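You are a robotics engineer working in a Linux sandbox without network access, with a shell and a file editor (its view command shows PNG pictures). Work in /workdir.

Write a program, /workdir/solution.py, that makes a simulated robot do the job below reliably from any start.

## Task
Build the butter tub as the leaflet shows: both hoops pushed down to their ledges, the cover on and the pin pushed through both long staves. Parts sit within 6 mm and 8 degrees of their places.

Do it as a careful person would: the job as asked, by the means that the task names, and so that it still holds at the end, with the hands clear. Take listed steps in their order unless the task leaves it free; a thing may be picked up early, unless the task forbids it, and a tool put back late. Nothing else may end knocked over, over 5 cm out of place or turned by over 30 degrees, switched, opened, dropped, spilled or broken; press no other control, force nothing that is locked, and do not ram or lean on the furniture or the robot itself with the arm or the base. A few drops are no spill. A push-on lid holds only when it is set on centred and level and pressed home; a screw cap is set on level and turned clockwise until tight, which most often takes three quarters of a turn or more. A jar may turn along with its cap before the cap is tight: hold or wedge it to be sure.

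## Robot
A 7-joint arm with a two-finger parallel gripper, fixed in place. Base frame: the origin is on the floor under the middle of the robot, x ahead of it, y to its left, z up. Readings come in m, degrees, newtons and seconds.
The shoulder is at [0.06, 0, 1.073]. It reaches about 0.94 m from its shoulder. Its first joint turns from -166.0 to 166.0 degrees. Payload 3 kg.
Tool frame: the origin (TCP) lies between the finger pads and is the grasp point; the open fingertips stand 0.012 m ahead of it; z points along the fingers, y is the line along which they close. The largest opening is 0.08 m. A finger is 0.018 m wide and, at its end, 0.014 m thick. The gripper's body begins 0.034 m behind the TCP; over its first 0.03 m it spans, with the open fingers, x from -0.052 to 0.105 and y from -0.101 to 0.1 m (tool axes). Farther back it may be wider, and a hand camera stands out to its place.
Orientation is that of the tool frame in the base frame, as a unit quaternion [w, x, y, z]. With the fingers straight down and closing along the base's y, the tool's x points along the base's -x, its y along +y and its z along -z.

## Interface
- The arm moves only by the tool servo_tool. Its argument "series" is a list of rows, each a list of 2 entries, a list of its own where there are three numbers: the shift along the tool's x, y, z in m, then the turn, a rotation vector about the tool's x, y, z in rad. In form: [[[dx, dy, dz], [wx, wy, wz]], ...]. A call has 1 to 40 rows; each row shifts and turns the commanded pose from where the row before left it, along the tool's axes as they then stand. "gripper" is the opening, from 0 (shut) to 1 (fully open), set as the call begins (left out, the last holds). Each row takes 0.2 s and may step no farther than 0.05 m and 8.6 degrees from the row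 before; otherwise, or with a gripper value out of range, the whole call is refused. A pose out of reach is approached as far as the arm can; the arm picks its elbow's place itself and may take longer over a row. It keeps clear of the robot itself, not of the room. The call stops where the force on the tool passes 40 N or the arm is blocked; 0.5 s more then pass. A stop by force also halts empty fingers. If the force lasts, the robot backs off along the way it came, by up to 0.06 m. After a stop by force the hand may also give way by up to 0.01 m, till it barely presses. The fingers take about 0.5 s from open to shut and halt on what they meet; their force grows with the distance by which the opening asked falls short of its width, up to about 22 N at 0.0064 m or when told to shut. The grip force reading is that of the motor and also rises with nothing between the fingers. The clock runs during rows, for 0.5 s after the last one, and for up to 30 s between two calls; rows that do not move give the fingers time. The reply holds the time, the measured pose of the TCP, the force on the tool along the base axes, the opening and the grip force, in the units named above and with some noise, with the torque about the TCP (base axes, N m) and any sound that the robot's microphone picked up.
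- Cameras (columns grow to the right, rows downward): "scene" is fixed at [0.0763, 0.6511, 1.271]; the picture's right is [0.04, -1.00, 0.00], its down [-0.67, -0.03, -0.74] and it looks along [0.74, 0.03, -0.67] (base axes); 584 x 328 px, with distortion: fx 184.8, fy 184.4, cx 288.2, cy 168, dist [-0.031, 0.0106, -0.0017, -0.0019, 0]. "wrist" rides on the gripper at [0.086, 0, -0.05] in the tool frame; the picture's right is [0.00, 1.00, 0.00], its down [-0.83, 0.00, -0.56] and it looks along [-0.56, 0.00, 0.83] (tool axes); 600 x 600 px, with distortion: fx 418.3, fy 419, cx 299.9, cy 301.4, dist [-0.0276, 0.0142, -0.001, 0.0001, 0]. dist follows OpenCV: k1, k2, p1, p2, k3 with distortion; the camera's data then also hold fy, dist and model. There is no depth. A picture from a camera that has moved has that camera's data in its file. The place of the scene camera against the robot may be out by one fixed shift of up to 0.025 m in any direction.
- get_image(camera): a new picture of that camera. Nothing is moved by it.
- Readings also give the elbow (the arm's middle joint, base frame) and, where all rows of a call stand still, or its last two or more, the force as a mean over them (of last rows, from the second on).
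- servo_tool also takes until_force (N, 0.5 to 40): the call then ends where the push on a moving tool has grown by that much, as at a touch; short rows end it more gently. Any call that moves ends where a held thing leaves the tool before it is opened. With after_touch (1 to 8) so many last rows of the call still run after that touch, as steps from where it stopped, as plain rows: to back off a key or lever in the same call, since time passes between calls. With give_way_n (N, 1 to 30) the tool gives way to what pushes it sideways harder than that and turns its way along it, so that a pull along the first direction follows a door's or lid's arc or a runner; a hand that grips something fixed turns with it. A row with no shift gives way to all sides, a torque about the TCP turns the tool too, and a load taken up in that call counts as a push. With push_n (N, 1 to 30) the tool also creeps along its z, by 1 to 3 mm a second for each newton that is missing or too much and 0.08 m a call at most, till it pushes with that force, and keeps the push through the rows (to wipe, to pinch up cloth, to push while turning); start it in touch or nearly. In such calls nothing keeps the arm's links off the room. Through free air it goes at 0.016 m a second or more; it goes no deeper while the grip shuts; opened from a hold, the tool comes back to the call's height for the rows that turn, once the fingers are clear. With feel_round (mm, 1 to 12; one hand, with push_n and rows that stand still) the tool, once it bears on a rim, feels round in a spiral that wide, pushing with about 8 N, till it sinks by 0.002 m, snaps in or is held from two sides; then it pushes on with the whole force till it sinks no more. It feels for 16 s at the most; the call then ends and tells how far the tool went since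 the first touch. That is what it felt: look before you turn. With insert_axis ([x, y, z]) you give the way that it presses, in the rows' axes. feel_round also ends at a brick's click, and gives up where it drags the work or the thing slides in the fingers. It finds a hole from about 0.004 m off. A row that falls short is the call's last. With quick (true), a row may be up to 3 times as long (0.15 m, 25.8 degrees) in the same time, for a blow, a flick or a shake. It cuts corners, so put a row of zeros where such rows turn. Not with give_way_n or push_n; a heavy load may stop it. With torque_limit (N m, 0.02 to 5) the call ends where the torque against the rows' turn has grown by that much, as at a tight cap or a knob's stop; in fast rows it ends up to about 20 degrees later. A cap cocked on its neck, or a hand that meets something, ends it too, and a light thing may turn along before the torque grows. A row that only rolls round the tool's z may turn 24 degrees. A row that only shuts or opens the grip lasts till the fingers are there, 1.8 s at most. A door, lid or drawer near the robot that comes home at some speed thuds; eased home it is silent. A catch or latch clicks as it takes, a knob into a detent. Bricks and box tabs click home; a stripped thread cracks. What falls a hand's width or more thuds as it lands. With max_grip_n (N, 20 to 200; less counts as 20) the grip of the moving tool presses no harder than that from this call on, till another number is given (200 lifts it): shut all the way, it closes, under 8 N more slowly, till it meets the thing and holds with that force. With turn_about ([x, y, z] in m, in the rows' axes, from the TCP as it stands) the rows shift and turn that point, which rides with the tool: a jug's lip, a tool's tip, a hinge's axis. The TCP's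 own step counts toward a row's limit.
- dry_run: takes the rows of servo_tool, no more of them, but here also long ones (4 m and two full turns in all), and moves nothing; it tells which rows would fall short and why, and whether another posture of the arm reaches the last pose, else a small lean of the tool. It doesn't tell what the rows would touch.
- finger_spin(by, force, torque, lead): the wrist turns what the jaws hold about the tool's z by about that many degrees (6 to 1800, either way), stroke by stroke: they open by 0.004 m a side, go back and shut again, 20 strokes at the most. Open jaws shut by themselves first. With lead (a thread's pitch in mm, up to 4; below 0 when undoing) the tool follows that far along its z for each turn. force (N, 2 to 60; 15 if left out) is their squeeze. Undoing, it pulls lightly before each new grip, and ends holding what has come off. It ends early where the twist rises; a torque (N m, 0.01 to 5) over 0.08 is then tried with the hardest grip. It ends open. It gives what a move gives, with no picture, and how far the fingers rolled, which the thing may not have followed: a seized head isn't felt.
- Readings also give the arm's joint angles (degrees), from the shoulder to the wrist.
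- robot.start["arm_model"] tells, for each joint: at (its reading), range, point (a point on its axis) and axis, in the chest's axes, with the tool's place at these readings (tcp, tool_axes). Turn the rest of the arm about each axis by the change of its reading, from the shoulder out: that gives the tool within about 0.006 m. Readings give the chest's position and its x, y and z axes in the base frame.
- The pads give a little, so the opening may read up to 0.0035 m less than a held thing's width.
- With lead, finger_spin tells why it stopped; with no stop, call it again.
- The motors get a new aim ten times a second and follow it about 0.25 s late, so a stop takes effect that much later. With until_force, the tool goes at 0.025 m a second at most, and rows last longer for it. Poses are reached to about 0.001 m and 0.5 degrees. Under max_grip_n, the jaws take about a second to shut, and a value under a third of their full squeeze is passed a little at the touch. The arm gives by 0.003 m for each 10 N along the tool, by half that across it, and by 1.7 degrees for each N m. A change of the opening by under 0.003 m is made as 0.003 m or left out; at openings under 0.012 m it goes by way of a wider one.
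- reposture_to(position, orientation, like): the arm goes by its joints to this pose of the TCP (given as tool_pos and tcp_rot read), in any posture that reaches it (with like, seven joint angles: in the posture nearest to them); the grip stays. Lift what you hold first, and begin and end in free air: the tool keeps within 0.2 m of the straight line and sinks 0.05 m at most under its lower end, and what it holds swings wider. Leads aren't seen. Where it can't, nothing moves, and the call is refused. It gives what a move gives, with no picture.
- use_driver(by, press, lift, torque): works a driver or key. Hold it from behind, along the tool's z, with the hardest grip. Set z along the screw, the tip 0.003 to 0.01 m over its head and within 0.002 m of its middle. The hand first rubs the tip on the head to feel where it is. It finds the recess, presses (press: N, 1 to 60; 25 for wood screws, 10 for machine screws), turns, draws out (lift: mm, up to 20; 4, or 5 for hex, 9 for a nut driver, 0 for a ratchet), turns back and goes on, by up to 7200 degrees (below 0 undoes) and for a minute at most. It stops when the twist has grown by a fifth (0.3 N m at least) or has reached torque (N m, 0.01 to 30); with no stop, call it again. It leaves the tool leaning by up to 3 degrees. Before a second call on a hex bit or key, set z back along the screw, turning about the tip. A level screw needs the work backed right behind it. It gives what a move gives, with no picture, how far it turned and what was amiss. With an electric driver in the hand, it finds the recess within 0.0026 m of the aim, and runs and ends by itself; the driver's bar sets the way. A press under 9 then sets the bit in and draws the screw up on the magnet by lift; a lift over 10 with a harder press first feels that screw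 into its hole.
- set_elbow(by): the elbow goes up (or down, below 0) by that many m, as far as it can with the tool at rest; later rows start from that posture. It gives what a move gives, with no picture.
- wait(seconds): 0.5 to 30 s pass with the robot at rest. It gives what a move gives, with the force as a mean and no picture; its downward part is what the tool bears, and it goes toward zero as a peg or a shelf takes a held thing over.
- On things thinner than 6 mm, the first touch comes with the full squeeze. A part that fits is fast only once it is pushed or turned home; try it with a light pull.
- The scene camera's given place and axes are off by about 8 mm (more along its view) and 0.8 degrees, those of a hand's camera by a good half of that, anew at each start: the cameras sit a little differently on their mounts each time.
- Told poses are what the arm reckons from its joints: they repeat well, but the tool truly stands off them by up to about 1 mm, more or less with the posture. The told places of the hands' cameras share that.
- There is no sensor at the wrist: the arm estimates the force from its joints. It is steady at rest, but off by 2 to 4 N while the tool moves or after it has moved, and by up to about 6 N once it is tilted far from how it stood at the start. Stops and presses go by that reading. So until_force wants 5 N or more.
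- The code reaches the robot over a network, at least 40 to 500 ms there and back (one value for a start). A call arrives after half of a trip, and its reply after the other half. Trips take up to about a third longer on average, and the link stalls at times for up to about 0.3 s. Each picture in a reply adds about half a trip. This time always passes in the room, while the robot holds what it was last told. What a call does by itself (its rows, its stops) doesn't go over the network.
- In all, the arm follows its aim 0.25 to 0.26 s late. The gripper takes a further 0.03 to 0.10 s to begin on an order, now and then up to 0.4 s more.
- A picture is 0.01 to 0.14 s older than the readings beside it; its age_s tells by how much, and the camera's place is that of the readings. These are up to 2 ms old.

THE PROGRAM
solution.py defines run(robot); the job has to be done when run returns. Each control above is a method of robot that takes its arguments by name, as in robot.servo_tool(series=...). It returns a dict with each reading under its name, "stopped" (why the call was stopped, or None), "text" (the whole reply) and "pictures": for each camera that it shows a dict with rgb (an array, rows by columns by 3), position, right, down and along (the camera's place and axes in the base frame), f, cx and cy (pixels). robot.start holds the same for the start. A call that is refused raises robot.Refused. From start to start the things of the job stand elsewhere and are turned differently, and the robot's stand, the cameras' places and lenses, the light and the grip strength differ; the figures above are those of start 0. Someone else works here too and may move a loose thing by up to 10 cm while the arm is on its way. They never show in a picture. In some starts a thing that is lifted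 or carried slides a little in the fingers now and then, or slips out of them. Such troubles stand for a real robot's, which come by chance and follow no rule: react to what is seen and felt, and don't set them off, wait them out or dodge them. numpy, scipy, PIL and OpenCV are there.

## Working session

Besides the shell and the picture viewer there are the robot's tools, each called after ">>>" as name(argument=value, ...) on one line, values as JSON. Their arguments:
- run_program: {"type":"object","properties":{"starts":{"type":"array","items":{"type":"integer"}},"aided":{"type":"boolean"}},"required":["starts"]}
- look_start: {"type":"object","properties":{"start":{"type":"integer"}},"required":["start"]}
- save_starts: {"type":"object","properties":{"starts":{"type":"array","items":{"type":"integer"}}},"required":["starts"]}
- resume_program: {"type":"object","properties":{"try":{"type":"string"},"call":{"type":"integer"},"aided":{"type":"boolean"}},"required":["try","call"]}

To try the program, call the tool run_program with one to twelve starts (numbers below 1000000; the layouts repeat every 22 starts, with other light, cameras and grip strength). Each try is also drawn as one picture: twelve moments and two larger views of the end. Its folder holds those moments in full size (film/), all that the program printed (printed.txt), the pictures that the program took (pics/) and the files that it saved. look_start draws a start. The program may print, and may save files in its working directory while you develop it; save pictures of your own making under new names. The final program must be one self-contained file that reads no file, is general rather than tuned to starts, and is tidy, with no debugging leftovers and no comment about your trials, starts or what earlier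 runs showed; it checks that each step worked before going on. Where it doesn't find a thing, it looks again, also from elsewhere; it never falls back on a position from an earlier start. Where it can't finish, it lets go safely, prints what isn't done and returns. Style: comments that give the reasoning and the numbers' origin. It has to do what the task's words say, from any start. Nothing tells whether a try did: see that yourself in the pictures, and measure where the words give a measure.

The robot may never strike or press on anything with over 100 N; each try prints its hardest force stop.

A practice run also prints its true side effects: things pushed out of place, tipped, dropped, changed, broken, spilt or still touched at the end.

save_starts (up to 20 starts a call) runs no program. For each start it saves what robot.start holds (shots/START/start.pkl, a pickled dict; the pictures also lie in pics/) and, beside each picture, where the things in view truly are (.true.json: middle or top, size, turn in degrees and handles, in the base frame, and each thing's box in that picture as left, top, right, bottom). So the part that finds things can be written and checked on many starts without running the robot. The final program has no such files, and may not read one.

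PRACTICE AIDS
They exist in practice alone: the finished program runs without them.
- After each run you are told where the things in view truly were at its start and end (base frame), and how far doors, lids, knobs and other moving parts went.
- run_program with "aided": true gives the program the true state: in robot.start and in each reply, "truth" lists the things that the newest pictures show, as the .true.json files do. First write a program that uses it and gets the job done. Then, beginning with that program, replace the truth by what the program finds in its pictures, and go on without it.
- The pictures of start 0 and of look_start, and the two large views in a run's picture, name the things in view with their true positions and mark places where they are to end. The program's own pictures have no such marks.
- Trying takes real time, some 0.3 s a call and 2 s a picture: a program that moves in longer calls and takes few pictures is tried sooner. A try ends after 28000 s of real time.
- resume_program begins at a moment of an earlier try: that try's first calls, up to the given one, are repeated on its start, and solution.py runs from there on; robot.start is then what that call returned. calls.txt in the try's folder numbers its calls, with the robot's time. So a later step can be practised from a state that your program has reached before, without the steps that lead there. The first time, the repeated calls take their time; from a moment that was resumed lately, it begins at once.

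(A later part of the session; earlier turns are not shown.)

```bash
cd /workdir/dev; cat src/30_arm.py src/40_vision.py
```

```text
# ------------------------------------------------------------------ the arm's kinematics and bulk
# Link vectors with all joints at 0, as they follow from robot.start["arm_model"].

SHOULDER = np.array([0.06, 0.0, 1.073])
UPPER_ARM = np.array([0.0825, 0.0, 0.316])
FOREARM = np.array([-0.0825, 0.0, 0.384])
WRIST_TO_TCP = np.array([-0.088, 0.0, 0.207])
LIMITS = DEG * np.array([[-164, 164], [-99, 99], [-164, 164], [6, 174],
                         [-164, 164], [-33, 179], [-209, 119]], float)
FULL_OPENING = 0.08

# The hand in the tool frame. The outer spans are the data sheet's; the steps
# between them were measured in pictures of the hand.
HAND = np.array([
    box((-21, 21), (-101, 101), (-64, -34)),     # body, near the fingers
    box((-26, 26), (-104, 102), (-104, -64)),    # body, behind
    box((-32, 32), (-70, 70), (-104, -76)),      # body, round the flange
    box((-52, -20), (-23, 23), (-95, -46)),      # box on its back
    box((72, 106), (-17, 17), (-85, -44)),       # camera
    box((30, 80), (-8, 8), (-108, -66)),         # camera's stalk
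    box((-45, 45), (-102, 45), (-158, -100)),    # flange with its grip
])
WRIST_BULK = np.array([box((-132, 48), (-56, 56), (-82, 51))])
FOREARM_BULK = np.array([box((-56, 56), (-60, 130), (-260, 53))])
# The robot's own column and the camera pole behind it, in the base frame.
ROBOT_BULK = np.array([box((-160, 160), (-150, 150), (600, 1200))])
# The wrist camera in the tool frame: its right, down and along axes and its place.
CAMERA = pose(axes((-0.56, 0, 0.83), (0, 1, 0)), (0.086, 0, -0.05))


def fingers(opening):
    """Each finger as three boxes: it is 14 mm thick at its end and 27 mm at its root."""
    y = opening / 2 / MM
    return np.array([box((-w, w), (s * y, s * (y + thick)), z) for s in (-1, 1)
                     for w, thick, z in ((9, 14, (0, 12)), (9.5, 18, (-12, 0)), (11, 27, (-34, -12)))])


def hand_boxes(opening):
    return np.concatenate([fingers(opening), HAND])


def chain(q):
    """The frames after each joint, and the places of elbow, wrist and TCP."""
    frames = [rot(2, q[..., 0])]
    for joint, axis in enumerate((1, 2, 1, 2, 1, 2), 1):
        frames.append(frames[-1] @ rot(axis, q[..., joint]))
    elbow = SHOULDER + frames[2] @ UPPER_ARM
    wrist = elbow + frames[3] @ FOREARM
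    return frames, elbow, wrist, wrist + frames[5] @ WRIST_TO_TCP


def tool_pose(q):
    frames, _, _, tcp = chain(q)
    return pose(frames[6], tcp)


def link_boxes(q):
    frames, _, wrist, _ = chain(q)
    return np.concatenate([placed(pose(frames[5], wrist), WRIST_BULK),
                           placed(pose(frames[4], wrist), FOREARM_BULK)], -3)


def joint_room(q):
    return np.minimum(q - LIMITS[:, 0], LIMITS[:, 1] - q)


def posture_cost(q):
    """Low for an upright elbow, far from the joints' stops and from full stretch (joint 4 at 27 degrees)."""
    return (0.5 * q[..., 2] ** 2 + 0.1 * q[..., 4] ** 2
            + 15 * (np.maximum(0, 0.35 - joint_room(q)) ** 2).sum(-1)
            + 8 * np.maximum(0, 55 * DEG - q[..., 3]) ** 2)


def postures(T, steps=110):
    """All postures that reach a pose, best first. For a given joint 7 the rest has a closed form."""
    q7 = np.linspace(*LIMITS[6], steps)
    R6 = T[:3, :3] @ rot(2, -q7)
    to_wrist = T[:3, 3] - R6 @ WRIST_TO_TCP - SHOULDER
    a, b = norm(UPPER_ARM), norm(FOREARM)
    straight = np.arctan2(UPPER_ARM[0], UPPER_ARM[2]) - np.arctan2(FOREARM[0], FOREARM[2])
    with np.errstate(invalid="ignore"):
        q4 = straight + np.arccos((dot(to_wrist, to_wrist) - a * a - b * b) / (2 * a * b))
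        in4 = rot(1, -q4) @ UPPER_ARM + FOREARM
        in6 = (to_wrist[:, None] @ R6)[:, 0]
        q5 = np.arcsin(-in6[:, 1] / in4[:, 0])
    k = np.tile(np.flatnonzero(np.isfinite(q5)), 2)
    q5 = q5[k]
    q5[len(k) // 2:] = -q5[len(k) // 2:] % (2 * np.pi) - np.pi
    q6 = np.arctan2(in4[k, 0] * np.cos(q5), in4[k, 2]) - np.arctan2(in6[k, 0], in6[k, 2])
    q6 = (q6 + np.pi / 2) % (2 * np.pi) - np.pi / 2
    R3 = R6[k] @ rot(1, -q6) @ rot(2, -q5) @ rot(1, -q4[k])
    q = np.concatenate([np.stack([
        np.arctan2(s * R3[:, 1, 2], s * R3[:, 0, 2]), s * np.arccos(np.clip(R3[:, 2, 2], -1, 1)),
        np.arctan2(s * R3[:, 2, 1], -s * R3[:, 2, 0]), q4[k], q5, q6, q7[k]], -1) for s in (1, -1)])
    q = q[(joint_room(q).min(1) > 6 * DEG) & (q[:, 3] > 36 * DEG) & (np.abs(q[:, 2]) < 75 * DEG)]
    return q[np.argsort(posture_cost(q))]


def follow(q, poses):
    """The postures along close-set poses by least joint motion, as the servo goes; None if it cannot."""
    out = []
    for T in poses:
        before = q
        for _ in range(10):
            frames, elbow, wrist, tcp = chain(q)
            E = T[:3, :3] @ frames[6].T
            error = np.r_[T[:3, 3] - tcp, (E - E.T)[[2, 0, 1], [1, 2, 0]] / 2]
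            if norm(error) < 0.002:
                break
            spin = np.array([F[:, 2 - k % 2] for k, F in enumerate(frames)])
            lever = tcp - np.array([SHOULDER, SHOULDER, SHOULDER, elbow, wrist, wrist, tcp])
            J = np.hstack([np.cross(spin, lever), spin]).T
            free = J.T * np.clip(joint_room(q) / (14 * DEG), 0, 1)[:, None] ** 4       # a joint near its stop does less
            q = q + free @ np.linalg.solve(J @ free + 2e-5 * np.eye(6), error)
        else:
            return None
        if joint_room(q).min() < 2 * DEG or q[3] < 32 * DEG or np.abs(q - before).max() > 25 * DEG:
            return None
        out.append(q)
    return np.array(out)


# ------------------------------------------------------------------ pictures, and fitting outlines to them


class Mount:
    """How far the hand camera truly sits from its told place, in its own axes."""

    def __init__(self):
        self.offset = np.eye(4)


class View:
    """A picture with its lens distortion taken out, and the camera's pose."""

    def __init__(self, picture, mount=None, opening=None):
        rgb = np.asarray(picture["rgb"])
        self.size = np.array(rgb.shape[1::-1])
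        self.f = np.array([picture["f"], picture.get("fy", picture["f"])])
        self.centre = np.array([picture["cx"], picture["cy"]])
        K = np.array([[self.f[0], 0, self.centre[0]], [0, self.f[1], self.centre[1]], [0, 0, 1]])
        self.rgb = cv2.undistort(rgb, K, np.array(picture.get("dist", np.zeros(5)), float))
        frame = np.column_stack([picture[k] for k in ("right", "down", "along")])
        self.told = pose(Rotation.from_matrix(frame).as_matrix(), picture["position"])
        self.mount = mount or Mount()
        self.free = np.zeros(rgb.shape[:2], np.uint8)
        self.free[5:-5, 5:-5] = 1
        if opening is not None:
            self.uncovered(self.free, placed(self.told @ inv(CAMERA), grown(fingers(opening), 3 * MM)))
        # Brightness and two colour differences: wood on wood may differ in colour alone.
        mix = np.float32([[0.3, 0.55, 0.15], [1, -1, 0], [0, -1, 1]])
        self.colour = cv2.transform(cv2.GaussianBlur(self.rgb.astype(np.float32), (0, 0), 0.7), mix)

    @cached_property
    def gradient(self):
        """The colour gradient's size, and its direction as the cosine and sine of the doubled angle."""
        gx, gy = (cv2.Sobel(self.colour, -1, dx, 1 - dx, scale=1 / 8) for dx in (1, 0))
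        xx, yy, xy = (cv2.GaussianBlur(dot(a, b), (0, 0), 0.6) for a, b in ((gx, gx), (gy, gy), (gx, gy)))
        size = np.hypot(xx - yy, 2 * xy) + 1e-6
        return np.sqrt(size), (xx - yy) / size, 2 * xy / size

    @cached_property
    def grain(self):
        """The gradient that noise and wood grain give; most of a picture has no edge."""
        return float(np.median(self.gradient[0][::5, ::5])) + 0.15

    @cached_property
    def edges(self):
        """Thinned edges, smeared by a pixel, with their doubled angles: clutter sums to 0 along an outline."""
        size, c, s = self.gradient
        across = np.dstack([np.sqrt(np.abs(1 + c) / 2), np.copysign(np.sqrt(np.abs(1 - c) / 2), s)])
        grid = np.dstack(np.meshgrid(*(np.arange(n, dtype=np.float32) for n in self.size)))
        ridge = (size >= self.sample(grid + across, size)) & (size > self.sample(grid - across, size))
        strength = ridge * np.clip(size / self.grain / 2.5 - 0.5, 0, 1) * self.free
        return np.dstack([cv2.GaussianBlur(np.dstack([strength * c, strength * s]), (0, 0), 1.1) * 2.5, self.free])

    def broad_edges(self, without=NO_BOXES):
        """The edges smeared more widely, for rough poses, less those that the given boxes cover."""
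        free = self.uncovered(self.free.copy(), without)
        return np.dstack([cv2.GaussianBlur(self.edges[..., :2] * free[..., None], (0, 0), 1.6) * 1.55, free])

    @cached_property
    def segments(self):
        """The straight edges of 14 pixels or more, as pairs of pixels."""
        grey = np.clip(self.colour[..., 0] * 1.6 / self.grain, 0, None)
        grey = np.where(grey < 170, grey, 170 + 85 * np.tanh((grey - 170) / 120)).astype(np.uint8)
        found = cv2.createLineSegmentDetector(cv2.LSD_REFINE_STD, 1.0).detect(grey)[0]
        ends = np.zeros((0, 2, 2)) if found is None else found.reshape(-1, 2, 2).astype(float)
        return ends[(norm(ends[:, 1] - ends[:, 0], axis=1) > 14) & (self.lookup(self.free, ends.mean(1)) > 0)]

    def evidence(self, points, along, field=None):
        """About 1 where the picture has an edge through the point in that direction, and whether it shows it."""
        lens = np.array([[self.f[0], 0, self.centre[0]], [0, self.f[1], self.centre[1]], [0, 0, 1]])
        M = (lens @ self.T[:3, :3].T).astype(np.float32)
        size = points.shape[:-1]
        x, y, w = M @ points.reshape(-1, 3).T.astype(np.float32, copy=False) - np.float32(M @ self.eye)[:, None]
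        dx, dy, dw = M @ np.broadcast_to(along, points.shape).reshape(-1, 3).T.astype(np.float32, copy=False)
        w = 1 / np.maximum(w, 1e-3)
        x, y = x * w, y * w
        dx, dy = dx - x * dw, dy - y * dw
        cell = (np.clip(y + 0.5, 0, self.size[1] - 1.0, dtype=np.float32).astype(np.int32) * int(self.size[0])
                + np.clip(x + 0.5, 0, self.size[0] - 1.0, dtype=np.float32).astype(np.int32))
        c, s, free = (self.edges if field is None else field).reshape(-1, 3).take(cell, 0).T
        xx, yy = dx * dx, dy * dy
        return ((c * (yy - xx) - 2 * s * dx * dy) / (xx + yy + 1e-6)).reshape(size), free.reshape(size)

    @property
    def T(self):
        return self.told @ self.mount.offset

    @property
    def eye(self):
        return self.T[:3, 3]

    def uncovered(self, mask, boxes):
        """Clear in the mask what these boxes cover."""
        for tips in corners(boxes):
            if self.local(tips)[:, 2].min() > 0.005:
                cv2.fillConvexPoly(mask, cv2.convexHull(self.pixels(tips).astype(np.int32)), 0)
        return mask

    def local(self, points):
        T = self.T
        return (points - T[:3, 3]) @ T[:3, :3]

    def pixels(self, points):
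        X = self.local(points)
        return X[..., :2] / np.maximum(X[..., 2:], 1e-3) * self.f + self.centre

    def rays(self, pixels):
        flat = (pixels - self.centre) / self.f
        return np.concatenate([flat, np.ones_like(flat[..., :1])], -1) @ self.T[:3, :3].T

    def lookup(self, image, pixels):
        """The image's values at the nearest pixels; beyond the picture, those at its border."""
        u = np.clip(pixels + 0.5, 0, self.size - 1).astype(int)
        return image[u[..., 1], u[..., 0]]

    def shows(self, points):
        return self.lookup(self.free, self.pixels(points)) > 0

    def sample(self, pixels, image=None):
        """Interpolated values on a grid of pixels (rows, columns, 2)."""
        return cv2.remap(self.colour if image is None else image, pixels.astype(np.float32), None,
                         cv2.INTER_LINEAR, borderMode=cv2.BORDER_REPLICATE)


def seen(part, view, cover=NO_BOXES):
    """The indices of the part's edge points that the view should show."""
    shape, eye = part.shape, apply(inv(part.T), view.eye)
    facing = dot(shape.normals, (eye - shape.points)[:, None]) > 0
    i = np.flatnonzero((facing[:, 0] != facing[:, 1]) | (facing[:, 0] & shape.crease))
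    i = i[view.shows(apply(part.T, shape.points[i]))]
    i = i[~hidden(eye, shape.points[i], shape.core)]
    return i[~hidden(view.eye, apply(part.T, shape.points[i]), cover)]


def search(view, points, along, reach):
    """Look across each edge point for an edge within reach pixels.

    Gives the normal, how far along it the edge lies, how clear it is (0 to 1) and the pixels per m of edge.
    """
    u = view.pixels(points)
    t = (view.pixels(points + 0.1 * MM * along) - u) / (0.1 * MM)
    scale = norm(t, axis=1) + 1e-9
    t = t / scale[:, None]
    n = t[:, ::-1] * [-1, 1]
    s = np.arange(-reach - 1, reach + 1.01, 0.5)
    line = (u[:, None] + s[:, None] * n[:, None]).astype(np.float32)
    profile = sum(view.sample(line + np.float32(k * t[:, None])) for k in (-2, 0, 2))
    step = profile[:, 2:] - profile[:, :-2]
    step = np.sqrt(dot(step, step)) / (3 * view.grain)
    s, middle = s[2:-2], step[:, 1:-1]
    merit = ((middle > step[:, 2:]) & (middle >= step[:, :-2])) * np.log1p(middle ** 2 / 4) * np.exp(-1.4 * (s / reach) ** 2)
    rows, k = np.arange(len(u)), merit.argmax(1)
    before, peak, after = (step[rows, k + d] for d in range(3))
    offset = s[k] + 0.25 * (before - after) / np.minimum(before - 2 * peak + after, -1e-6)
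    clear = np.clip(peak / 2.5 - 0.5, 0, 1) * (merit[rows, k] > 0)
    return n, np.where(clear > 0, offset, 0), clear, scale


def pull(view, points, n):
    """How many pixels each point's image moves along n for each m that the point moves, in the base frame."""
    X = view.local(points)
    g = n * view.f / X[:, 2:]
    return np.c_[g, -dot(g, X[:, :2]) / X[:, 2]] @ view.T[:3, :3].T


def nudged(T, about, step):
    """A pose shifted by step[:3] and turned by step[3:] about a point."""
    R = from_rotvec(step[3:])
    return pose(R, about - R @ about + step[:3]) @ T


def robust_step(J, offset, weight, stiffness, spread):
    """Least squares for J step = offset, in which edges that miss by more than spread pixels count less."""
    step, H = np.zeros(J.shape[1]), np.diag(stiffness)
    for widen in (2, 1.4, 1, 1):
        w = weight / (1 + ((J @ step - offset) / (widen * spread)) ** 2) ** 2
        H = (J.T * w) @ J + np.diag(stiffness)
        step = np.linalg.solve(H, (J.T * w) @ offset)
    return step, H


# Weak springs that keep a fit from drifting where the pictures say nothing: 1 pixel for 2 mm or 2 degrees.
LOOSE = 1 / np.array([2 * MM] * 3 + [2 * DEG] * 3) ** 2
LEVEL = LOOSE * [1, 1, 1, 1e8, 1e8, 1]
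STANDING = LOOSE * [1, 1, 1e8, 1, 1, 1]
SLIDING = LOOSE * [1, 1, 1e8, 1e8, 1e8, 1]


def matches(part, view, cover, reach):
    i = seen(part, view, cover)
    if not len(i):
        return None
    points = apply(part.T, part.shape.points[i])
    n, offset, clear, scale = search(view, points, part.shape.along[i] @ part.T[:3, :3].T, reach)
    return i, points, n, offset, clear, scale * part.shape.length[i]


def near_boxes(part, views, boxes):
    """Those of the boxes that could stand between the part and one of the views."""
    if not len(boxes):
        return boxes
    way = np.concatenate([np.linspace(part.middle, view.eye, 8) for view in views])
    return boxes[point_gaps(way, boxes).min(0) < part.shape.size + 0.03]


def fit(part, views, cover=NO_BOXES, reaches=(5, 3, 2, 2), stiffness=LOOSE):
    """Move the part till its edges lie on those of the pictures."""
    for reach in reaches:
        rows, middle = [], part.middle
        for view in views:
            found = matches(part, view, cover, reach)
            if found:
                _, points, n, offset, clear, pixels = found
                g = pull(view, points, n)
                rows.append(np.c_[g, np.cross(points - middle, g), offset, clear * np.minimum(pixels / 6, 1.5)])
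        if rows:
            rows = np.concatenate(rows)
            step, _ = robust_step(rows[:, :6], rows[:, 6], rows[:, 7], stiffness, max(0.7, reach / 3))
            part.T = nudged(part.T, middle, step)
    return part


def rate(part, views, cover=NO_BOXES):
    """Set the part's score, the share of its visible edges that the pictures bear out, and its gain.

    Shown is the length of those edges. The gain is the length of edge found less half the length missed, in pixels. It serves to
    compare rival poses, so edges that run together in a picture count once.
    """
    found = total = 0.0
    for view in views:
        match = matches(part, view, cover, 2)
        if match:
            _, points, n, offset, clear, pixels = match
            u = view.pixels(points).astype(np.float32)
            n, half = n.astype(np.float32), pixels.astype(np.float32) / 2
            t = n[:, ::-1] * np.float32([-1, 1])
            across, along = (np.abs(d @ u.T - dot(d, u)[:, None]) for d in (n, t))
            overlap = np.clip(half + half[:, None] - along, 0, 2 * np.minimum(half, half[:, None]))
            crowd = (overlap * np.clip(2 - across / 1.2, 0, 1) * (np.abs(n @ n.T) > 0.9)).sum(1)
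            weight = pixels * pixels / np.maximum(crowd, 1e-6)
            found += (weight * clear * np.exp(-0.5 * (offset / 0.6) ** 2)).sum()
            total += weight.sum()
    part.score, part.gain, part.shown = found / (total + 30), found - 0.5 * (total - found), total
    return part


def calibrate(mount, parts, sightings):
    """Fit the hand camera's mounting error along with the poses of level parts seen from several sides.

    A sighting is the part's index, a view, and the part as fitted to that view alone.
    """
    marks = []
    for k, view, own in sightings:
        found = matches(own, view, NO_BOXES, 2)
        if found:
            i, points, n, offset, clear, _ = found
            marks.append((k, view, i, n, dot(view.pixels(points), n) + offset, clear))
    for spread in (20, 5, 1.5, 0.7):
        rows = []
        for k, view, i, n, mark, clear in marks:
            points = apply(parts[k].T, parts[k].shape.points[i])
            g = pull(view, points, n)
            own = g @ view.T[:3, :3]
            row = np.zeros((len(g), 6 * len(parts) + 8))
            row[:, 6 * k:6 * k + 6] = np.c_[g, np.cross(points - parts[k].middle, g)]
            row[:, -8:] = np.c_[-own, -np.cross(view.local(points), own), mark - dot(view.pixels(points), n), clear]
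            rows.append(row)
        # The mount is off by about 4 mm and 0.5 degrees: that weighs as a quarter pixel at a dozen points.
        prior = np.zeros((6, 6 * len(parts) + 8))
        scale = 0.25 / np.repeat([4 * MM, 0.5 * DEG], 3)
        error = np.r_[mount.offset[:3, 3], to_rotvec(mount.offset[:3, :3])]
        prior[:, -8:] = np.c_[np.diag(scale), -scale * error, np.full(6, 12)]
        rows = np.concatenate(rows + [prior])
        step, _ = robust_step(rows[:, :-2], rows[:, -2], rows[:, -1], np.r_[np.tile(LEVEL, len(parts)), LOOSE] / 100, spread)
        for k, part in enumerate(parts):
            part.T = nudged(part.T, part.middle, step[6 * k:6 * k + 6])
        mount.offset = mount.offset @ pose(from_rotvec(step[-3:]), step[-6:-3])
```

```bash
cd /workdir/dev; cat src/50_finding.py
```

```text
# ------------------------------------------------------------------ finding the parts


def level_grid(middle, half, cell, z):
    ticks = np.arange(-half, half, cell)
    x, y = np.meshgrid(ticks + middle[0], ticks + middle[1])
    return np.dstack([x, y, np.full_like(x, z)]).astype(np.float32)


def peaks(image, count, apart_cells=9):
    """The highest local maxima as (row, column) pairs."""
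    rows, columns = np.nonzero(image >= cv2.dilate(image, np.ones((apart_cells, apart_cells))))
    order = np.argsort(-image[rows, columns])[:count]
    return list(zip(rows[order], columns[order]))


def spot_tub(view):
    """The best match in one picture of the bottom's pale floor within its dark groove, at any distance."""
    ticks = np.arange(-18, 19) * 4.0
    r, a = np.hypot(ticks, ticks[:, None]), np.arctan2(ticks[:, None], ticks)
    sector = np.floor(a / (np.pi / 3)) % 6
    light = np.log(view.colour[..., 0] + 5)
    found = []
    for depth in 0.2 * 1.06 ** np.arange(23):
        ahead = view.eye + depth * view.T[:3, 2] / max(-view.T[2, 2], 0.5)
        grid = level_grid(ahead, 1.1 * depth, 4 * MM, view.eye[2] - depth)
        flat = view.sample(view.pixels(grid), light)
        steps = []
        for k in range(6):
            floor, groove = (sector == k) & (r < 50) & (r > 30), (sector == k) & (r > 57) & (r < 65)
            steps.append(cv2.filter2D(flat, -1, floor / floor.sum() - groove / groove.sum()))
        # The weakest sector is left out: a stave may hide it.
        contrast = np.sort(steps, 0)[1:4].mean(0) * view.shows(grid)
        found += [(contrast[cell], grid[cell]) for cell in peaks(contrast, 2)]
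    found.sort(key=lambda f: -f[0])
    floors = [rate(fit(Part(FLOOR, pose(rot(2, yaw), place - 26 * MM * UP)), [view], reaches=(10, 8, 5, 3, 2),
                       stiffness=LEVEL / 25), [view]) for _, place in found[:5] for yaw in (0, 12 * DEG, 24 * DEG)]
    best = max(floors, key=lambda floor: floor.gain)
    tub = fit(Part(BOTTOM, best.T), [view], reaches=(2, 2), stiffness=LEVEL / 25)
    tub.score = best.score
    return tub


def nearest_turn(T, like, period):
    """A symmetric part's pose, turned about its z by whole periods to lie nearest to another."""
    angle = heading(T[:3, :3].T @ like[:3, 0])
    return T @ pose(rot(2, np.round(angle / period) * period))


def lay(shape, top, views, middle, half, heights, yaws, count, without=NO_BOXES, cell=2.5 * MM):
    """Likely poses of a level part: its edges at the height top are correlated with the pictures' edges."""
    on_top = (np.abs(shape.points[:, 2] - top) < MM) & (np.abs(shape.along[:, 2]) < 0.1)
    found = []
    for z in heights:
        grid = level_grid(middle, half, cell, z + top)
        field = np.zeros((2,) + grid.shape[:2], np.float32)
        looks = np.ones(grid.shape[:2], np.float32)
        for view in views:
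            edges = view.broad_edges(without)
            for k in range(4):
                value, shown = view.evidence(grid, level_dir(k * np.pi / 4), edges)
                field[k % 2] += value if k < 2 else -value
            looks += shown
        field /= looks
        for yaw in yaws:
            xy = np.round(shape.points[on_top] @ rot(2, yaw).T / cell).astype(int)[:, :2]
            reach = np.abs(xy).max()
            angle = 2 * (heading(shape.along[on_top]) + yaw)
            match = 0
            for plane, wave in zip(field, (np.cos(angle), np.sin(angle))):
                kernel = np.zeros((2 * reach + 1,) * 2, np.float32)
                np.add.at(kernel, (xy[:, 1] + reach, xy[:, 0] + reach), wave)
                match = match + cv2.filter2D(plane, -1, kernel, borderType=cv2.BORDER_CONSTANT)
            found += [(match[c], pose(rot(2, yaw), grid[c] - top * UP)) for c in peaks(match, count)]
    found.sort(key=lambda f: -f[0])
    parts = []
    for _, T in found:
        near = [p for p in parts if apart(T, p.T)[0] < 0.04]
        if len(parts) < count and len(near) < 3 and all(np.any(np.greater(apart(T, p.T), (0.012, 20 * DEG))) for p in near):
            parts.append(Part(shape, T))
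    return parts


def showing(views, point, most=10):
    """The views that have the point in the picture, the nearest first."""
    return sorted((v for v in views if v.shows(point)), key=lambda v: norm(v.eye - point))[:most]


def space_lines(views, floor, ceiling):
    """Straight edges in space (n, 2, 3): segments paired across two views and borne out by the others."""
    f = np.linspace(0.08, 0.92, 7)[:, None]
    rays = [view.rays(view.segments) for view in views]
    planes = [unit(np.cross(r[:, 0], r[:, 1])) for r in rays]
    lines, merits = [np.zeros((0, 2, 3))], [np.zeros(0)]
    for a, view in enumerate(views):
        others = sorted((b for b, v in enumerate(views) if norm(v.eye - view.eye) > 0.03),
                        key=lambda b: norm(views[b].eye - view.eye))[:7]
        source, ends = [np.zeros(0, int)], [np.zeros((0, 2, 3))]
        for b in others[:5]:
            slant = rays[a] @ planes[b].T
            depth = planes[b] @ (views[b].eye - view.eye) / np.where(np.abs(slant) < 1e-9, 1e-9, slant)
            z = view.eye[2] + depth * rays[a][..., 2:]
            i, j = np.nonzero(((z > floor) & (z < ceiling) & (depth > 0.08)).all(1)
                              & (np.abs(planes[a] @ planes[b].T) < np.cos(7 * DEG)))
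            P = view.eye + depth[i, :, j, None] * rays[a][i]
            start, way = views[b].segments[j, 0], views[b].segments[j, 1] - views[b].segments[j, 0]
            s = dot(views[b].pixels(P) - start[:, None], way[:, None]) / dot(way, way)[:, None]
            shared = np.minimum(s[:, 1], 1) - np.maximum(s[:, 0], 0)
            keep = shared > 0.4 * np.maximum(1, s[:, 1] - s[:, 0])
            source.append(i[keep])
            ends.append(P[keep])
        source, ends = np.concatenate(source), np.concatenate(ends)
        way = ends[:, 1:] - ends[:, :1]
        points = ends[:, :1] + f * way
        found = np.zeros(len(ends))
        looks = np.zeros(len(ends))
        for b in others:
            value, shown = views[b].evidence(points, way)
            found += np.clip(value, 0, 1).mean(1) ** 2
            looks += shown.mean(1)
        # One of the views is the pair's own, so it proves nothing.
        merit = (found - 0.8) / np.maximum(looks - 1, min(2, len(views) - 2))
        order = np.argsort(-merit)
        best = order[np.unique(source[order], return_index=True)[1]]
        best = best[merit[best] > 0.3]
        lines.append(ends[best])
        merits.append(merit[best])
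    return merged(np.concatenate(lines), np.concatenate(merits))


def merged(lines, merits):
    """Drop lines that lie along a better one; gives the rest, and how many stand behind each."""
    length = norm(lines[:, 1] - lines[:, 0], axis=1)
    left, kept, votes = np.ones(len(lines), bool), [], []
    for k in np.argsort(-merits * np.sqrt(length)):
        if left[k]:
            offset = lines - lines[k].mean(0)
            s = offset @ unit(lines[k, 1] - lines[k, 0])
            same = left & ((dot(offset, offset) - s * s < (2.5 * MM) ** 2) & (np.abs(s) < length[k] / 2 + 0.012)).all(1)
            left &= ~same
            kept.append(k)
            votes.append(same.sum())
    return lines[kept], np.array(votes, int)


def rough_scores(shape, poses, fields):
    """A quick score for many poses: the mean evidence at a few of the edge points that face the cameras."""
    i = shape.sparse
    normals, offsets = shape.normals[i], dot(shape.normals[i], shape.points[i, None])
    out = []
    for T in np.array_split(poses.astype(np.float32), len(poses) // 1500 + 1):
        turn = np.swapaxes(T[:, :3, :3], 1, 2)
        points, along = np.float32(shape.points[i]) @ turn + T[:, None, :3, 3], np.float32(shape.along[i]) @ turn
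        found = total = 0
        for view, field in fields:
            eye = dot(turn, (view.eye - T[:, :3, 3])[:, None])
            facing = (eye @ normals[:, 0].T > offsets[:, 0]) | (eye @ normals[:, 1].T > offsets[:, 1])
            value, shown = view.evidence(points, along, field)
            found += np.minimum(value, 1) * facing
            total += facing * (0.25 + 0.75 * shown)
        # A guess that merely runs along one strong line must not pass for a part: its weakest region counts double.
        shares = found @ shape.regions / (total @ shape.regions + 1)
        out.append(0.6 * shares.mean(1) + 0.4 * shares.min(1))
    return np.concatenate(out)


def poses_along(shape, line, floor):
    """Poses that lay one of the shape's straight edges along a line in space, in all turns about it."""
    length = norm(line[1] - line[0])
    along = unit(line[1] - line[0])
    frame = pose(axes(along, UP if abs(along[2]) < 0.9 else (1, 0, 0)), line.mean(0))
    poses = [np.zeros((0, 4, 4))]
    for start, end, turns in shape.anchors:
        spare = norm(end - start) - length
        if -8 * MM < spare < max(1.2 * length, 0.015):
            rolls = frame @ pose(rot(2, np.arange(turns) * 2 * np.pi / turns))
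            for sign in (1, -1):
                for slide in (0,) if spare < 7 * MM else (-spare / 2, spare / 2):
                    own = pose(axes(sign * (end - start), (1, 0.01, 0)), (start + end) / 2 + slide * unit(end - start))
                    poses.append(rolls @ inv(own))
    poses = np.concatenate(poses)
    low = apply(poses, shape.points[shape.sparse])[..., 2].min(1) - floor
    return poses[(low > -7 * MM) & (low < 0.05)]


def climb(shape, poses, fields):
    """Improve rough poses by small steps along and about each of their own axes."""
    scores = rough_scores(shape, poses, fields)
    for size in (2.5, 2.5, 1.5, 1.5, 1):
        steps = np.concatenate([np.eye(6), -np.eye(6)]) * size * MM * [1, 1, 1, 18, 18, 50]
        moves = np.array([nudged(np.eye(4), shape.middle, step) for step in steps])
        trial = rough_scores(shape, (poses[:, None] @ moves).reshape(-1, 4, 4), fields).reshape(-1, 12)
        # Try all the helpful steps at once as well.
        helps = (trial[:, :6] > np.maximum(scores[:, None], trial[:, 6:])) * 1.0 - (trial[:, 6:] > np.maximum(scores[:, None], trial[:, :6]))
        R = from_rotvec(helps @ steps[:6, 3:])
        joint = poses @ pose(R, shape.middle - R @ shape.middle + helps @ steps[:6, :3])
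        options = np.concatenate([poses[:, None] @ moves, joint[:, None], poses[:, None]], 1)
        trial = np.c_[trial, rough_scores(shape, joint, fields), scores]
        poses, scores = options[np.arange(len(poses)), trial.argmax(1)], trial.max(1)
    return poses, scores


def upright_edges(fields, grid, count=25):
    """Places on a level grid above which the pictures show an upright edge.

    A standing stave is seen end on from above, so its sides seldom give long segments.
    """
    found = looks = 0
    for height in np.linspace(0.03, 0.12, 6):
        for view, field in fields.items():
            value, shown = view.evidence(grid + np.float32(height * UP), UP, field)
            found, looks = found + np.minimum(value, 1), looks + shown
    return [grid[cell] for cell in peaks(np.float32(found / (looks + 12)), count, 7)]


def poses_standing(shape, foot, heights):
    """Poses of a stave that stands with one of its sides at this place."""
    turns = pose(rot(2, np.arange(36) * 10 * DEG))
    return np.concatenate([pose(p=(*foot[:2], z)) @ turns @ pose(p=(-4 * MM, side * 0.019, 0))
                           for z in heights for side in (-1, 1)])


def rough_guesses(shape, seeds, fields):
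    """Parts with rough scores, from the best few poses of each seed (an array of poses)."""
    groups = {}
    for poses in filter(len, seeds):
        near = showing(fields, apply(poses, shape.middle[None])[:, 0].mean(0), 7)
        if len(near) > 1:
            scores = rough_scores(shape, poses, [(view, fields[view]) for view in near[:5]])
            groups.setdefault(frozenset(near), []).append(poses[np.argsort(-scores)[:4]])
    guesses = []
    for near, poses in groups.items():
        for T, score in zip(*climb(shape, np.concatenate(poses), [(view, fields[view]) for view in near])):
            guesses.append(Part(shape, T, score))
    return guesses


HALF_TURNS = (np.eye(3), rot(0, np.pi), rot(2, np.pi), rot(1, np.pi))


def turned_staves(shape, middle):
    """The four ways in which a stave may fill the same slab; middle is the pose of the slab's middle."""
    return [Part(shape, middle @ pose(R) @ pose(p=(-4.5 * MM, 0, -shape.height / 2))) for R in HALF_TURNS]


def slab(stave):
    return stave.T @ pose(p=(4.5 * MM, 0, stave.shape.height / 2))


def best_turn(stave, views, cover):
    """Fit all four ways of lying. The best one comes back, with its lead over the next as a share."""
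    rivals = [rate(fit(p, views, cover, (4, 3, 2, 2)), views, cover) for p in turned_staves(stave.shape, slab(stave))]
    rivals.sort(key=lambda p: -p.gain)
    rivals[0].lead = (rivals[0].gain - rivals[1].gain) / max(rivals[0].gain, 100)
    return rivals[0]


def clash(part, others, depth=2.5 * MM):
    """Whether the part would reach into one of the others."""
    fixed = solid(others)
    return len(fixed) > 0 and gaps(placed(part.T, part.shape.core), fixed).min() < -depth


def find_board(tub, views):
    """The board lies under the tub, square with one of the floor's ten flats, unless the tub was moved."""
    turns = np.arange(10) * 36 * DEG
    for guess in (lambda: [Part(BOARD, tub.T @ pose(rot(2, turn))) for turn in turns],
                  lambda: lay(BOARD, RACK_HEIGHT * MM, views, tub.middle, 0.5, [tub.T[2, 3]], np.arange(180) * 2 * DEG, 12)):
        boards = [rate(fit(board, views, reaches=(5, 4, 3, 2, 2), stiffness=LEVEL), views) for board in guess()]
        board = max(boards, key=lambda b: b.gain)
        if board.score > 0.35:
            return board
    return None


def slid_poses(part, views, count=8):
    """Likely poses of a part that may have been slid by up to 0.12 m and turned by up to 32 degrees."""
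    shifts = level_grid((0, 0), 0.12, 3 * MM, 0)
    fields = [(view, view.broad_edges(), seen(part, view)[::4]) for view in views]
    found = []
    for T in part.T @ pose(rot(2, np.arange(-32, 33, 4) * DEG)):
        merit = sum(view.evidence(shifts[:, :, None] + np.float32(apply(T, part.shape.points[i])),
                                  part.shape.along[i] @ T[:3, :3].T, field)[0].sum(2) for view, field, i in fields)
        found += [(merit[cell], shifted(T, shifts[cell])) for cell in peaks(np.float32(merit), 2)]
    return [T for _, T in sorted(found, key=lambda f: -f[0])[:count]]


def unexplained(lines, parts, within=3 * MM):
    """Which lines do not run along or within one of the parts."""
    if not len(lines) or not parts:
        return np.ones(len(lines), bool)
    points = lines[:, :1] + np.linspace(0.1, 0.9, 5)[:, None] * (lines[:, 1:] - lines[:, :1])
    return (point_gaps(points.reshape(-1, 3), boxes_of(parts)).min(1).reshape(-1, 5) > within).mean(1) > 0.3


def find_staves(lines, views, known, floor, grid, wanted):
    """Up to so many staves that the known parts leave unexplained; those found first may hide the later ones."""
    staves = []
    lines = lines[(norm(lines[:, 1] - lines[:, 0], axis=1) > 0.022) & (lines[..., 2].max(1) > floor + 3 * MM)]
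    tried = []
    for attempt in range(4):
        lines = lines[unexplained(lines, known + staves, 2.5 * MM)]
        taken = grown(boxes_of(small(known + staves)), 1.5 * MM)
        fields = {view: view.broad_edges(taken) for view in views}
        feet = upright_edges(fields, grid) if attempt else []
        guesses = []
        for shape in (SHORT, LONG):
            seeds = [poses_along(shape, line, floor) for line in lines]
            seeds += [poses_standing(shape, foot, (floor, floor + BOARD_THICKNESS)) for foot in feet]
            guesses += rough_guesses(shape, seeds, fields)
        count, misses = len(staves), 0
        for guess in sorted(guesses, key=lambda g: -g.score):
            if guess.score < 0.15 or misses >= (25 if attempt else 3) or len(staves) >= wanted:
                break
            if clash(guess, known + staves) or any(same_slab(guess, p, 6 * MM, 15 * DEG) for p in tried):
                continue
            start, stave = Part(guess.shape, guess.T), settle(guess, views, known + staves)
            if stave:
                staves.append(stave)
            else:
                misses += 1
                tried += [start] * (attempt > 0)
        if len(staves) >= wanted or (attempt and len(staves) == count):
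            break
    return staves


def busy_share(stave, views, cover):
    """The share of the stave's broad faces on which the views show edges; a true stave's faces are plain."""
    y, z = np.meshgrid((-9, -3, 3, 9), [h for h in np.r_[14:46:6, 63:90:6, 106:146:6] if h * MM < stave.shape.height - 0.01])
    busy = []
    for view in views:
        facing = unit(apply(inv(stave.T), view.eye) - stave.shape.middle)[0]
        if abs(facing) > 0.55:
            x = (facing > 0) * np.where(z < 53, 14, np.where(z < 96, 11, 8))
            points = apply(stave.T, np.c_[x.ravel(), y.ravel(), z.ravel()] * MM)
            u = view.pixels(points[view.shows(points) & ~hidden(view.eye, points, cover)])
            busy += list(view.lookup(view.gradient[0], u) > 3.5 * view.grain)
    return np.mean(busy) if len(busy) >= 20 else 0.0


def find_leaflet(lines, board):
    """The leaflet's stand as a part with one box: its page is the sloping plane that holds the most line length."""
    floor = board.T[2, 3] - BOARD_THICKNESS
    lines = lines[(apply(inv(board.T), lines.mean(1))[:, 1] > 0.12) & (lines[..., 2].mean(1) > floor + 0.015)]
    length = norm(lines[:, 1] - lines[:, 0], axis=1)
    best, most = None, 0.5
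    for yaw in np.arange(-40, 41, 1.0) * DEG:
        for slope in np.arange(14, 47, 2.0) * DEG:
            R = board.T[:3, :3] @ rot(2, yaw) @ rot(0, -slope)
            depth = lines @ R[:, 1]
            on = np.abs(depth[:, 0] - depth[:, 1]) < 4 * MM
            near = np.abs(depth[on, 0] - depth[on, :1]) < 3 * MM
            if on.any() and (near @ length[on]).max() > most:
                most = (near @ length[on]).max()
                best = R, lines[on][near[(near @ length[on]).argmax()]].reshape(-1, 3) @ R
    if best is None:
        return None
    R, on = best
    # An A3 page, 420 by 297 mm: what has not been seen of its width may lie on either side.
    left, right = on[:, 0].min() / MM, on[:, 0].max() / MM
    depth = np.median(on[:, 1])
    foot = (floor - R[2, 1] * depth) / R[2, 2] / MM
    page = box((min(left, right - 420) - 8, max(right, left + 420) + 8), (depth / MM - 5, depth / MM + 150), (foot - 20, foot + 310))
    return Part(Shape("leaflet", [outline(rectangle((0, 10), (0, 10)), 0)], [page], [page]), pose(R))


def settle(guess, views, others):
    """The stave that a guess comes to, of whichever kind and way of lying fits best; None if the fit is poor."""
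    near = showing(views, guess.middle, 7)
    if len(near) < 2:
        return None
    cover = near_boxes(guess, near, solid(others))
    if rate(fit(guess, near, cover, (4, 3, 2)), near, cover).score < 0.35:
        return None
    stave = best_turn(guess, near, cover)
    # The other kind shares one end with it.
    kind = LONG if stave.shape is SHORT else SHORT
    for end in (0, stave.shape.height - kind.height):
        other = rate(fit(Part(kind, stave.T @ pose(p=(0, 0, end))), near, cover, (3, 2)), near, cover)
        if other.gain > 0.6 * stave.gain:
            stave = max(stave, best_turn(other, near, cover), key=lambda p: p.gain)
    sure = stave.score > 0.48 and stave.lead > 0.1 and busy_share(stave, near, cover) < 0.25
    return stave if sure and not clash(stave, others, 1.5 * MM) else None


def same_slab(a, b, distance, angle):
    A, B = slab(a), slab(b)
    return (a.shape is b.shape and norm(A[:3, 3] - B[:3, 3]) < distance
            and np.abs(dot(A[:3, :3].T, B[:3, :3].T)).min() > np.cos(angle))


def solid(parts):
    """The boxes within the parts: what lies behind them is hidden for certain."""
    return np.concatenate([NO_BOXES] + [placed(p.T, p.shape.core) for p in parts])


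def small(parts):
    """The parts whose images may be blanked out in a search: all but the board and the leaflet, which lie behind others."""
    return [p for p in parts if p.shape.size < 0.15]


def best_of(guesses, views, others, reaches=(7, 5, 3, 2, 2)):
    """Fit the guesses; the best one that is well borne out and takes no other part's room, or None."""
    found = []
    for guess in guesses:
        near = showing(views, guess.middle, 6)
        if len(near) > 1 and not clash(guess, others, 6 * MM):
            cover = near_boxes(guess, near, solid(others))
            if rate(fit(guess, near, cover, reaches), near, cover).score > 0.4 and not clash(guess, others):
                found.append(guess)
    return max(found, key=lambda p: p.score, default=None)


def find_flat(shape, views, others, middle, half, floor):
    """A hoop or the cover, lying on the table, on the board, or across the board's edge."""
    yaws = np.arange(18) * 10 * DEG if shape is COVER else [0]
    taken = grown(boxes_of(small(others)), 1.5 * MM)
    guesses = lay(shape, 17 * MM, views, middle, half, floor + np.array([1, 10, 18]) * MM, yaws, 9, taken)
    found = best_of([Part(shape, guess.T) for guess in guesses], views, others)
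    # Across the board's edge, or tipped onto its rim, the part leans by up to 12 degrees. One rim may
    # also be taken for the other, so the likeliest places are tried at more heights and leans.
    tips = [nudged(np.eye(4), shape.middle, np.r_[0, 0, 0, 9 * DEG * level_dir(k * np.pi / 3)]) for k in range(6)]
    for guess in ([found] if found else []) + guesses[:4]:
        if found and found.score > 0.6:
            break
        level = pose(axes(UP, guess.T[:3, 0]), np.r_[guess.middle[:2], floor + BOARD_THICKNESS])
        trials = [shifted(level, z * MM * UP) for z in (-10, -4, 0, 6)] + [shifted(level, -2 * MM * UP) @ tip for tip in tips]
        found = max(filter(None, [found, best_of([Part(shape, T) for T in trials], views, others)]),
                    key=lambda p: p.score, default=None)
    return found


def find_pin(lines, views, others, floor):
    """The pin: a rod beside one of the unexplained lines, slid along it to where its outline and head fit."""
    lines = lines[(norm(lines[:, 1] - lines[:, 0], axis=1) > 0.03) & unexplained(lines, others, MM)]
    fields = {view: view.broad_edges(solid(small(others))) for view in views}
    guesses = []
    for line in lines[lines[..., 2].min(1) < floor + 0.06]:
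        near = showing(views, line.mean(0), 5)
        along = unit(line[1] - line[0])
        if len(near) < 2 or abs(along[2]) > 0.8:
            continue
        side = unit(np.cross(along, UP))
        tips = line.mean(0) + np.array([-5, 0, 5])[:, None, None] * MM * side - np.arange(10, 150, 3)[:, None] * MM * along
        poses = np.concatenate([pose(axes(along, side), tips.reshape(-1, 3)),
                                pose(axes(-along, side), 2 * line.mean(0) - tips.reshape(-1, 3))])
        found = total = 0
        for view in near:
            # The outline of a rod lies beside its axis as the eye sees it.
            across = unit(np.cross(along, view.eye - line.mean(0)))
            spine = apply(poses, np.outer([8, 30, 55, 80, 105, 135, 150, 158, 166, 0, 171], UP) * MM)
            widths = np.array([5] * 6 + [9.9] * 3 + [0, 0])[:, None] * MM
            for sign in (-1, 1):
                value, shown = view.evidence(spine + sign * widths * across, np.where(widths > 0, along, across), fields[view])
                found, total = found + np.minimum(value, 1).sum(1), total + (0.25 + 0.75 * shown).sum(1)
        guesses.append(Part(PIN, poses[(found / total).argmax()], (found / total).max()))
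    guesses.sort(key=lambda g: -g.score)
    return best_of([g for g in guesses if not clash(g, others, 4 * MM)][:12], views, others, (4, 3, 2, 2))
```

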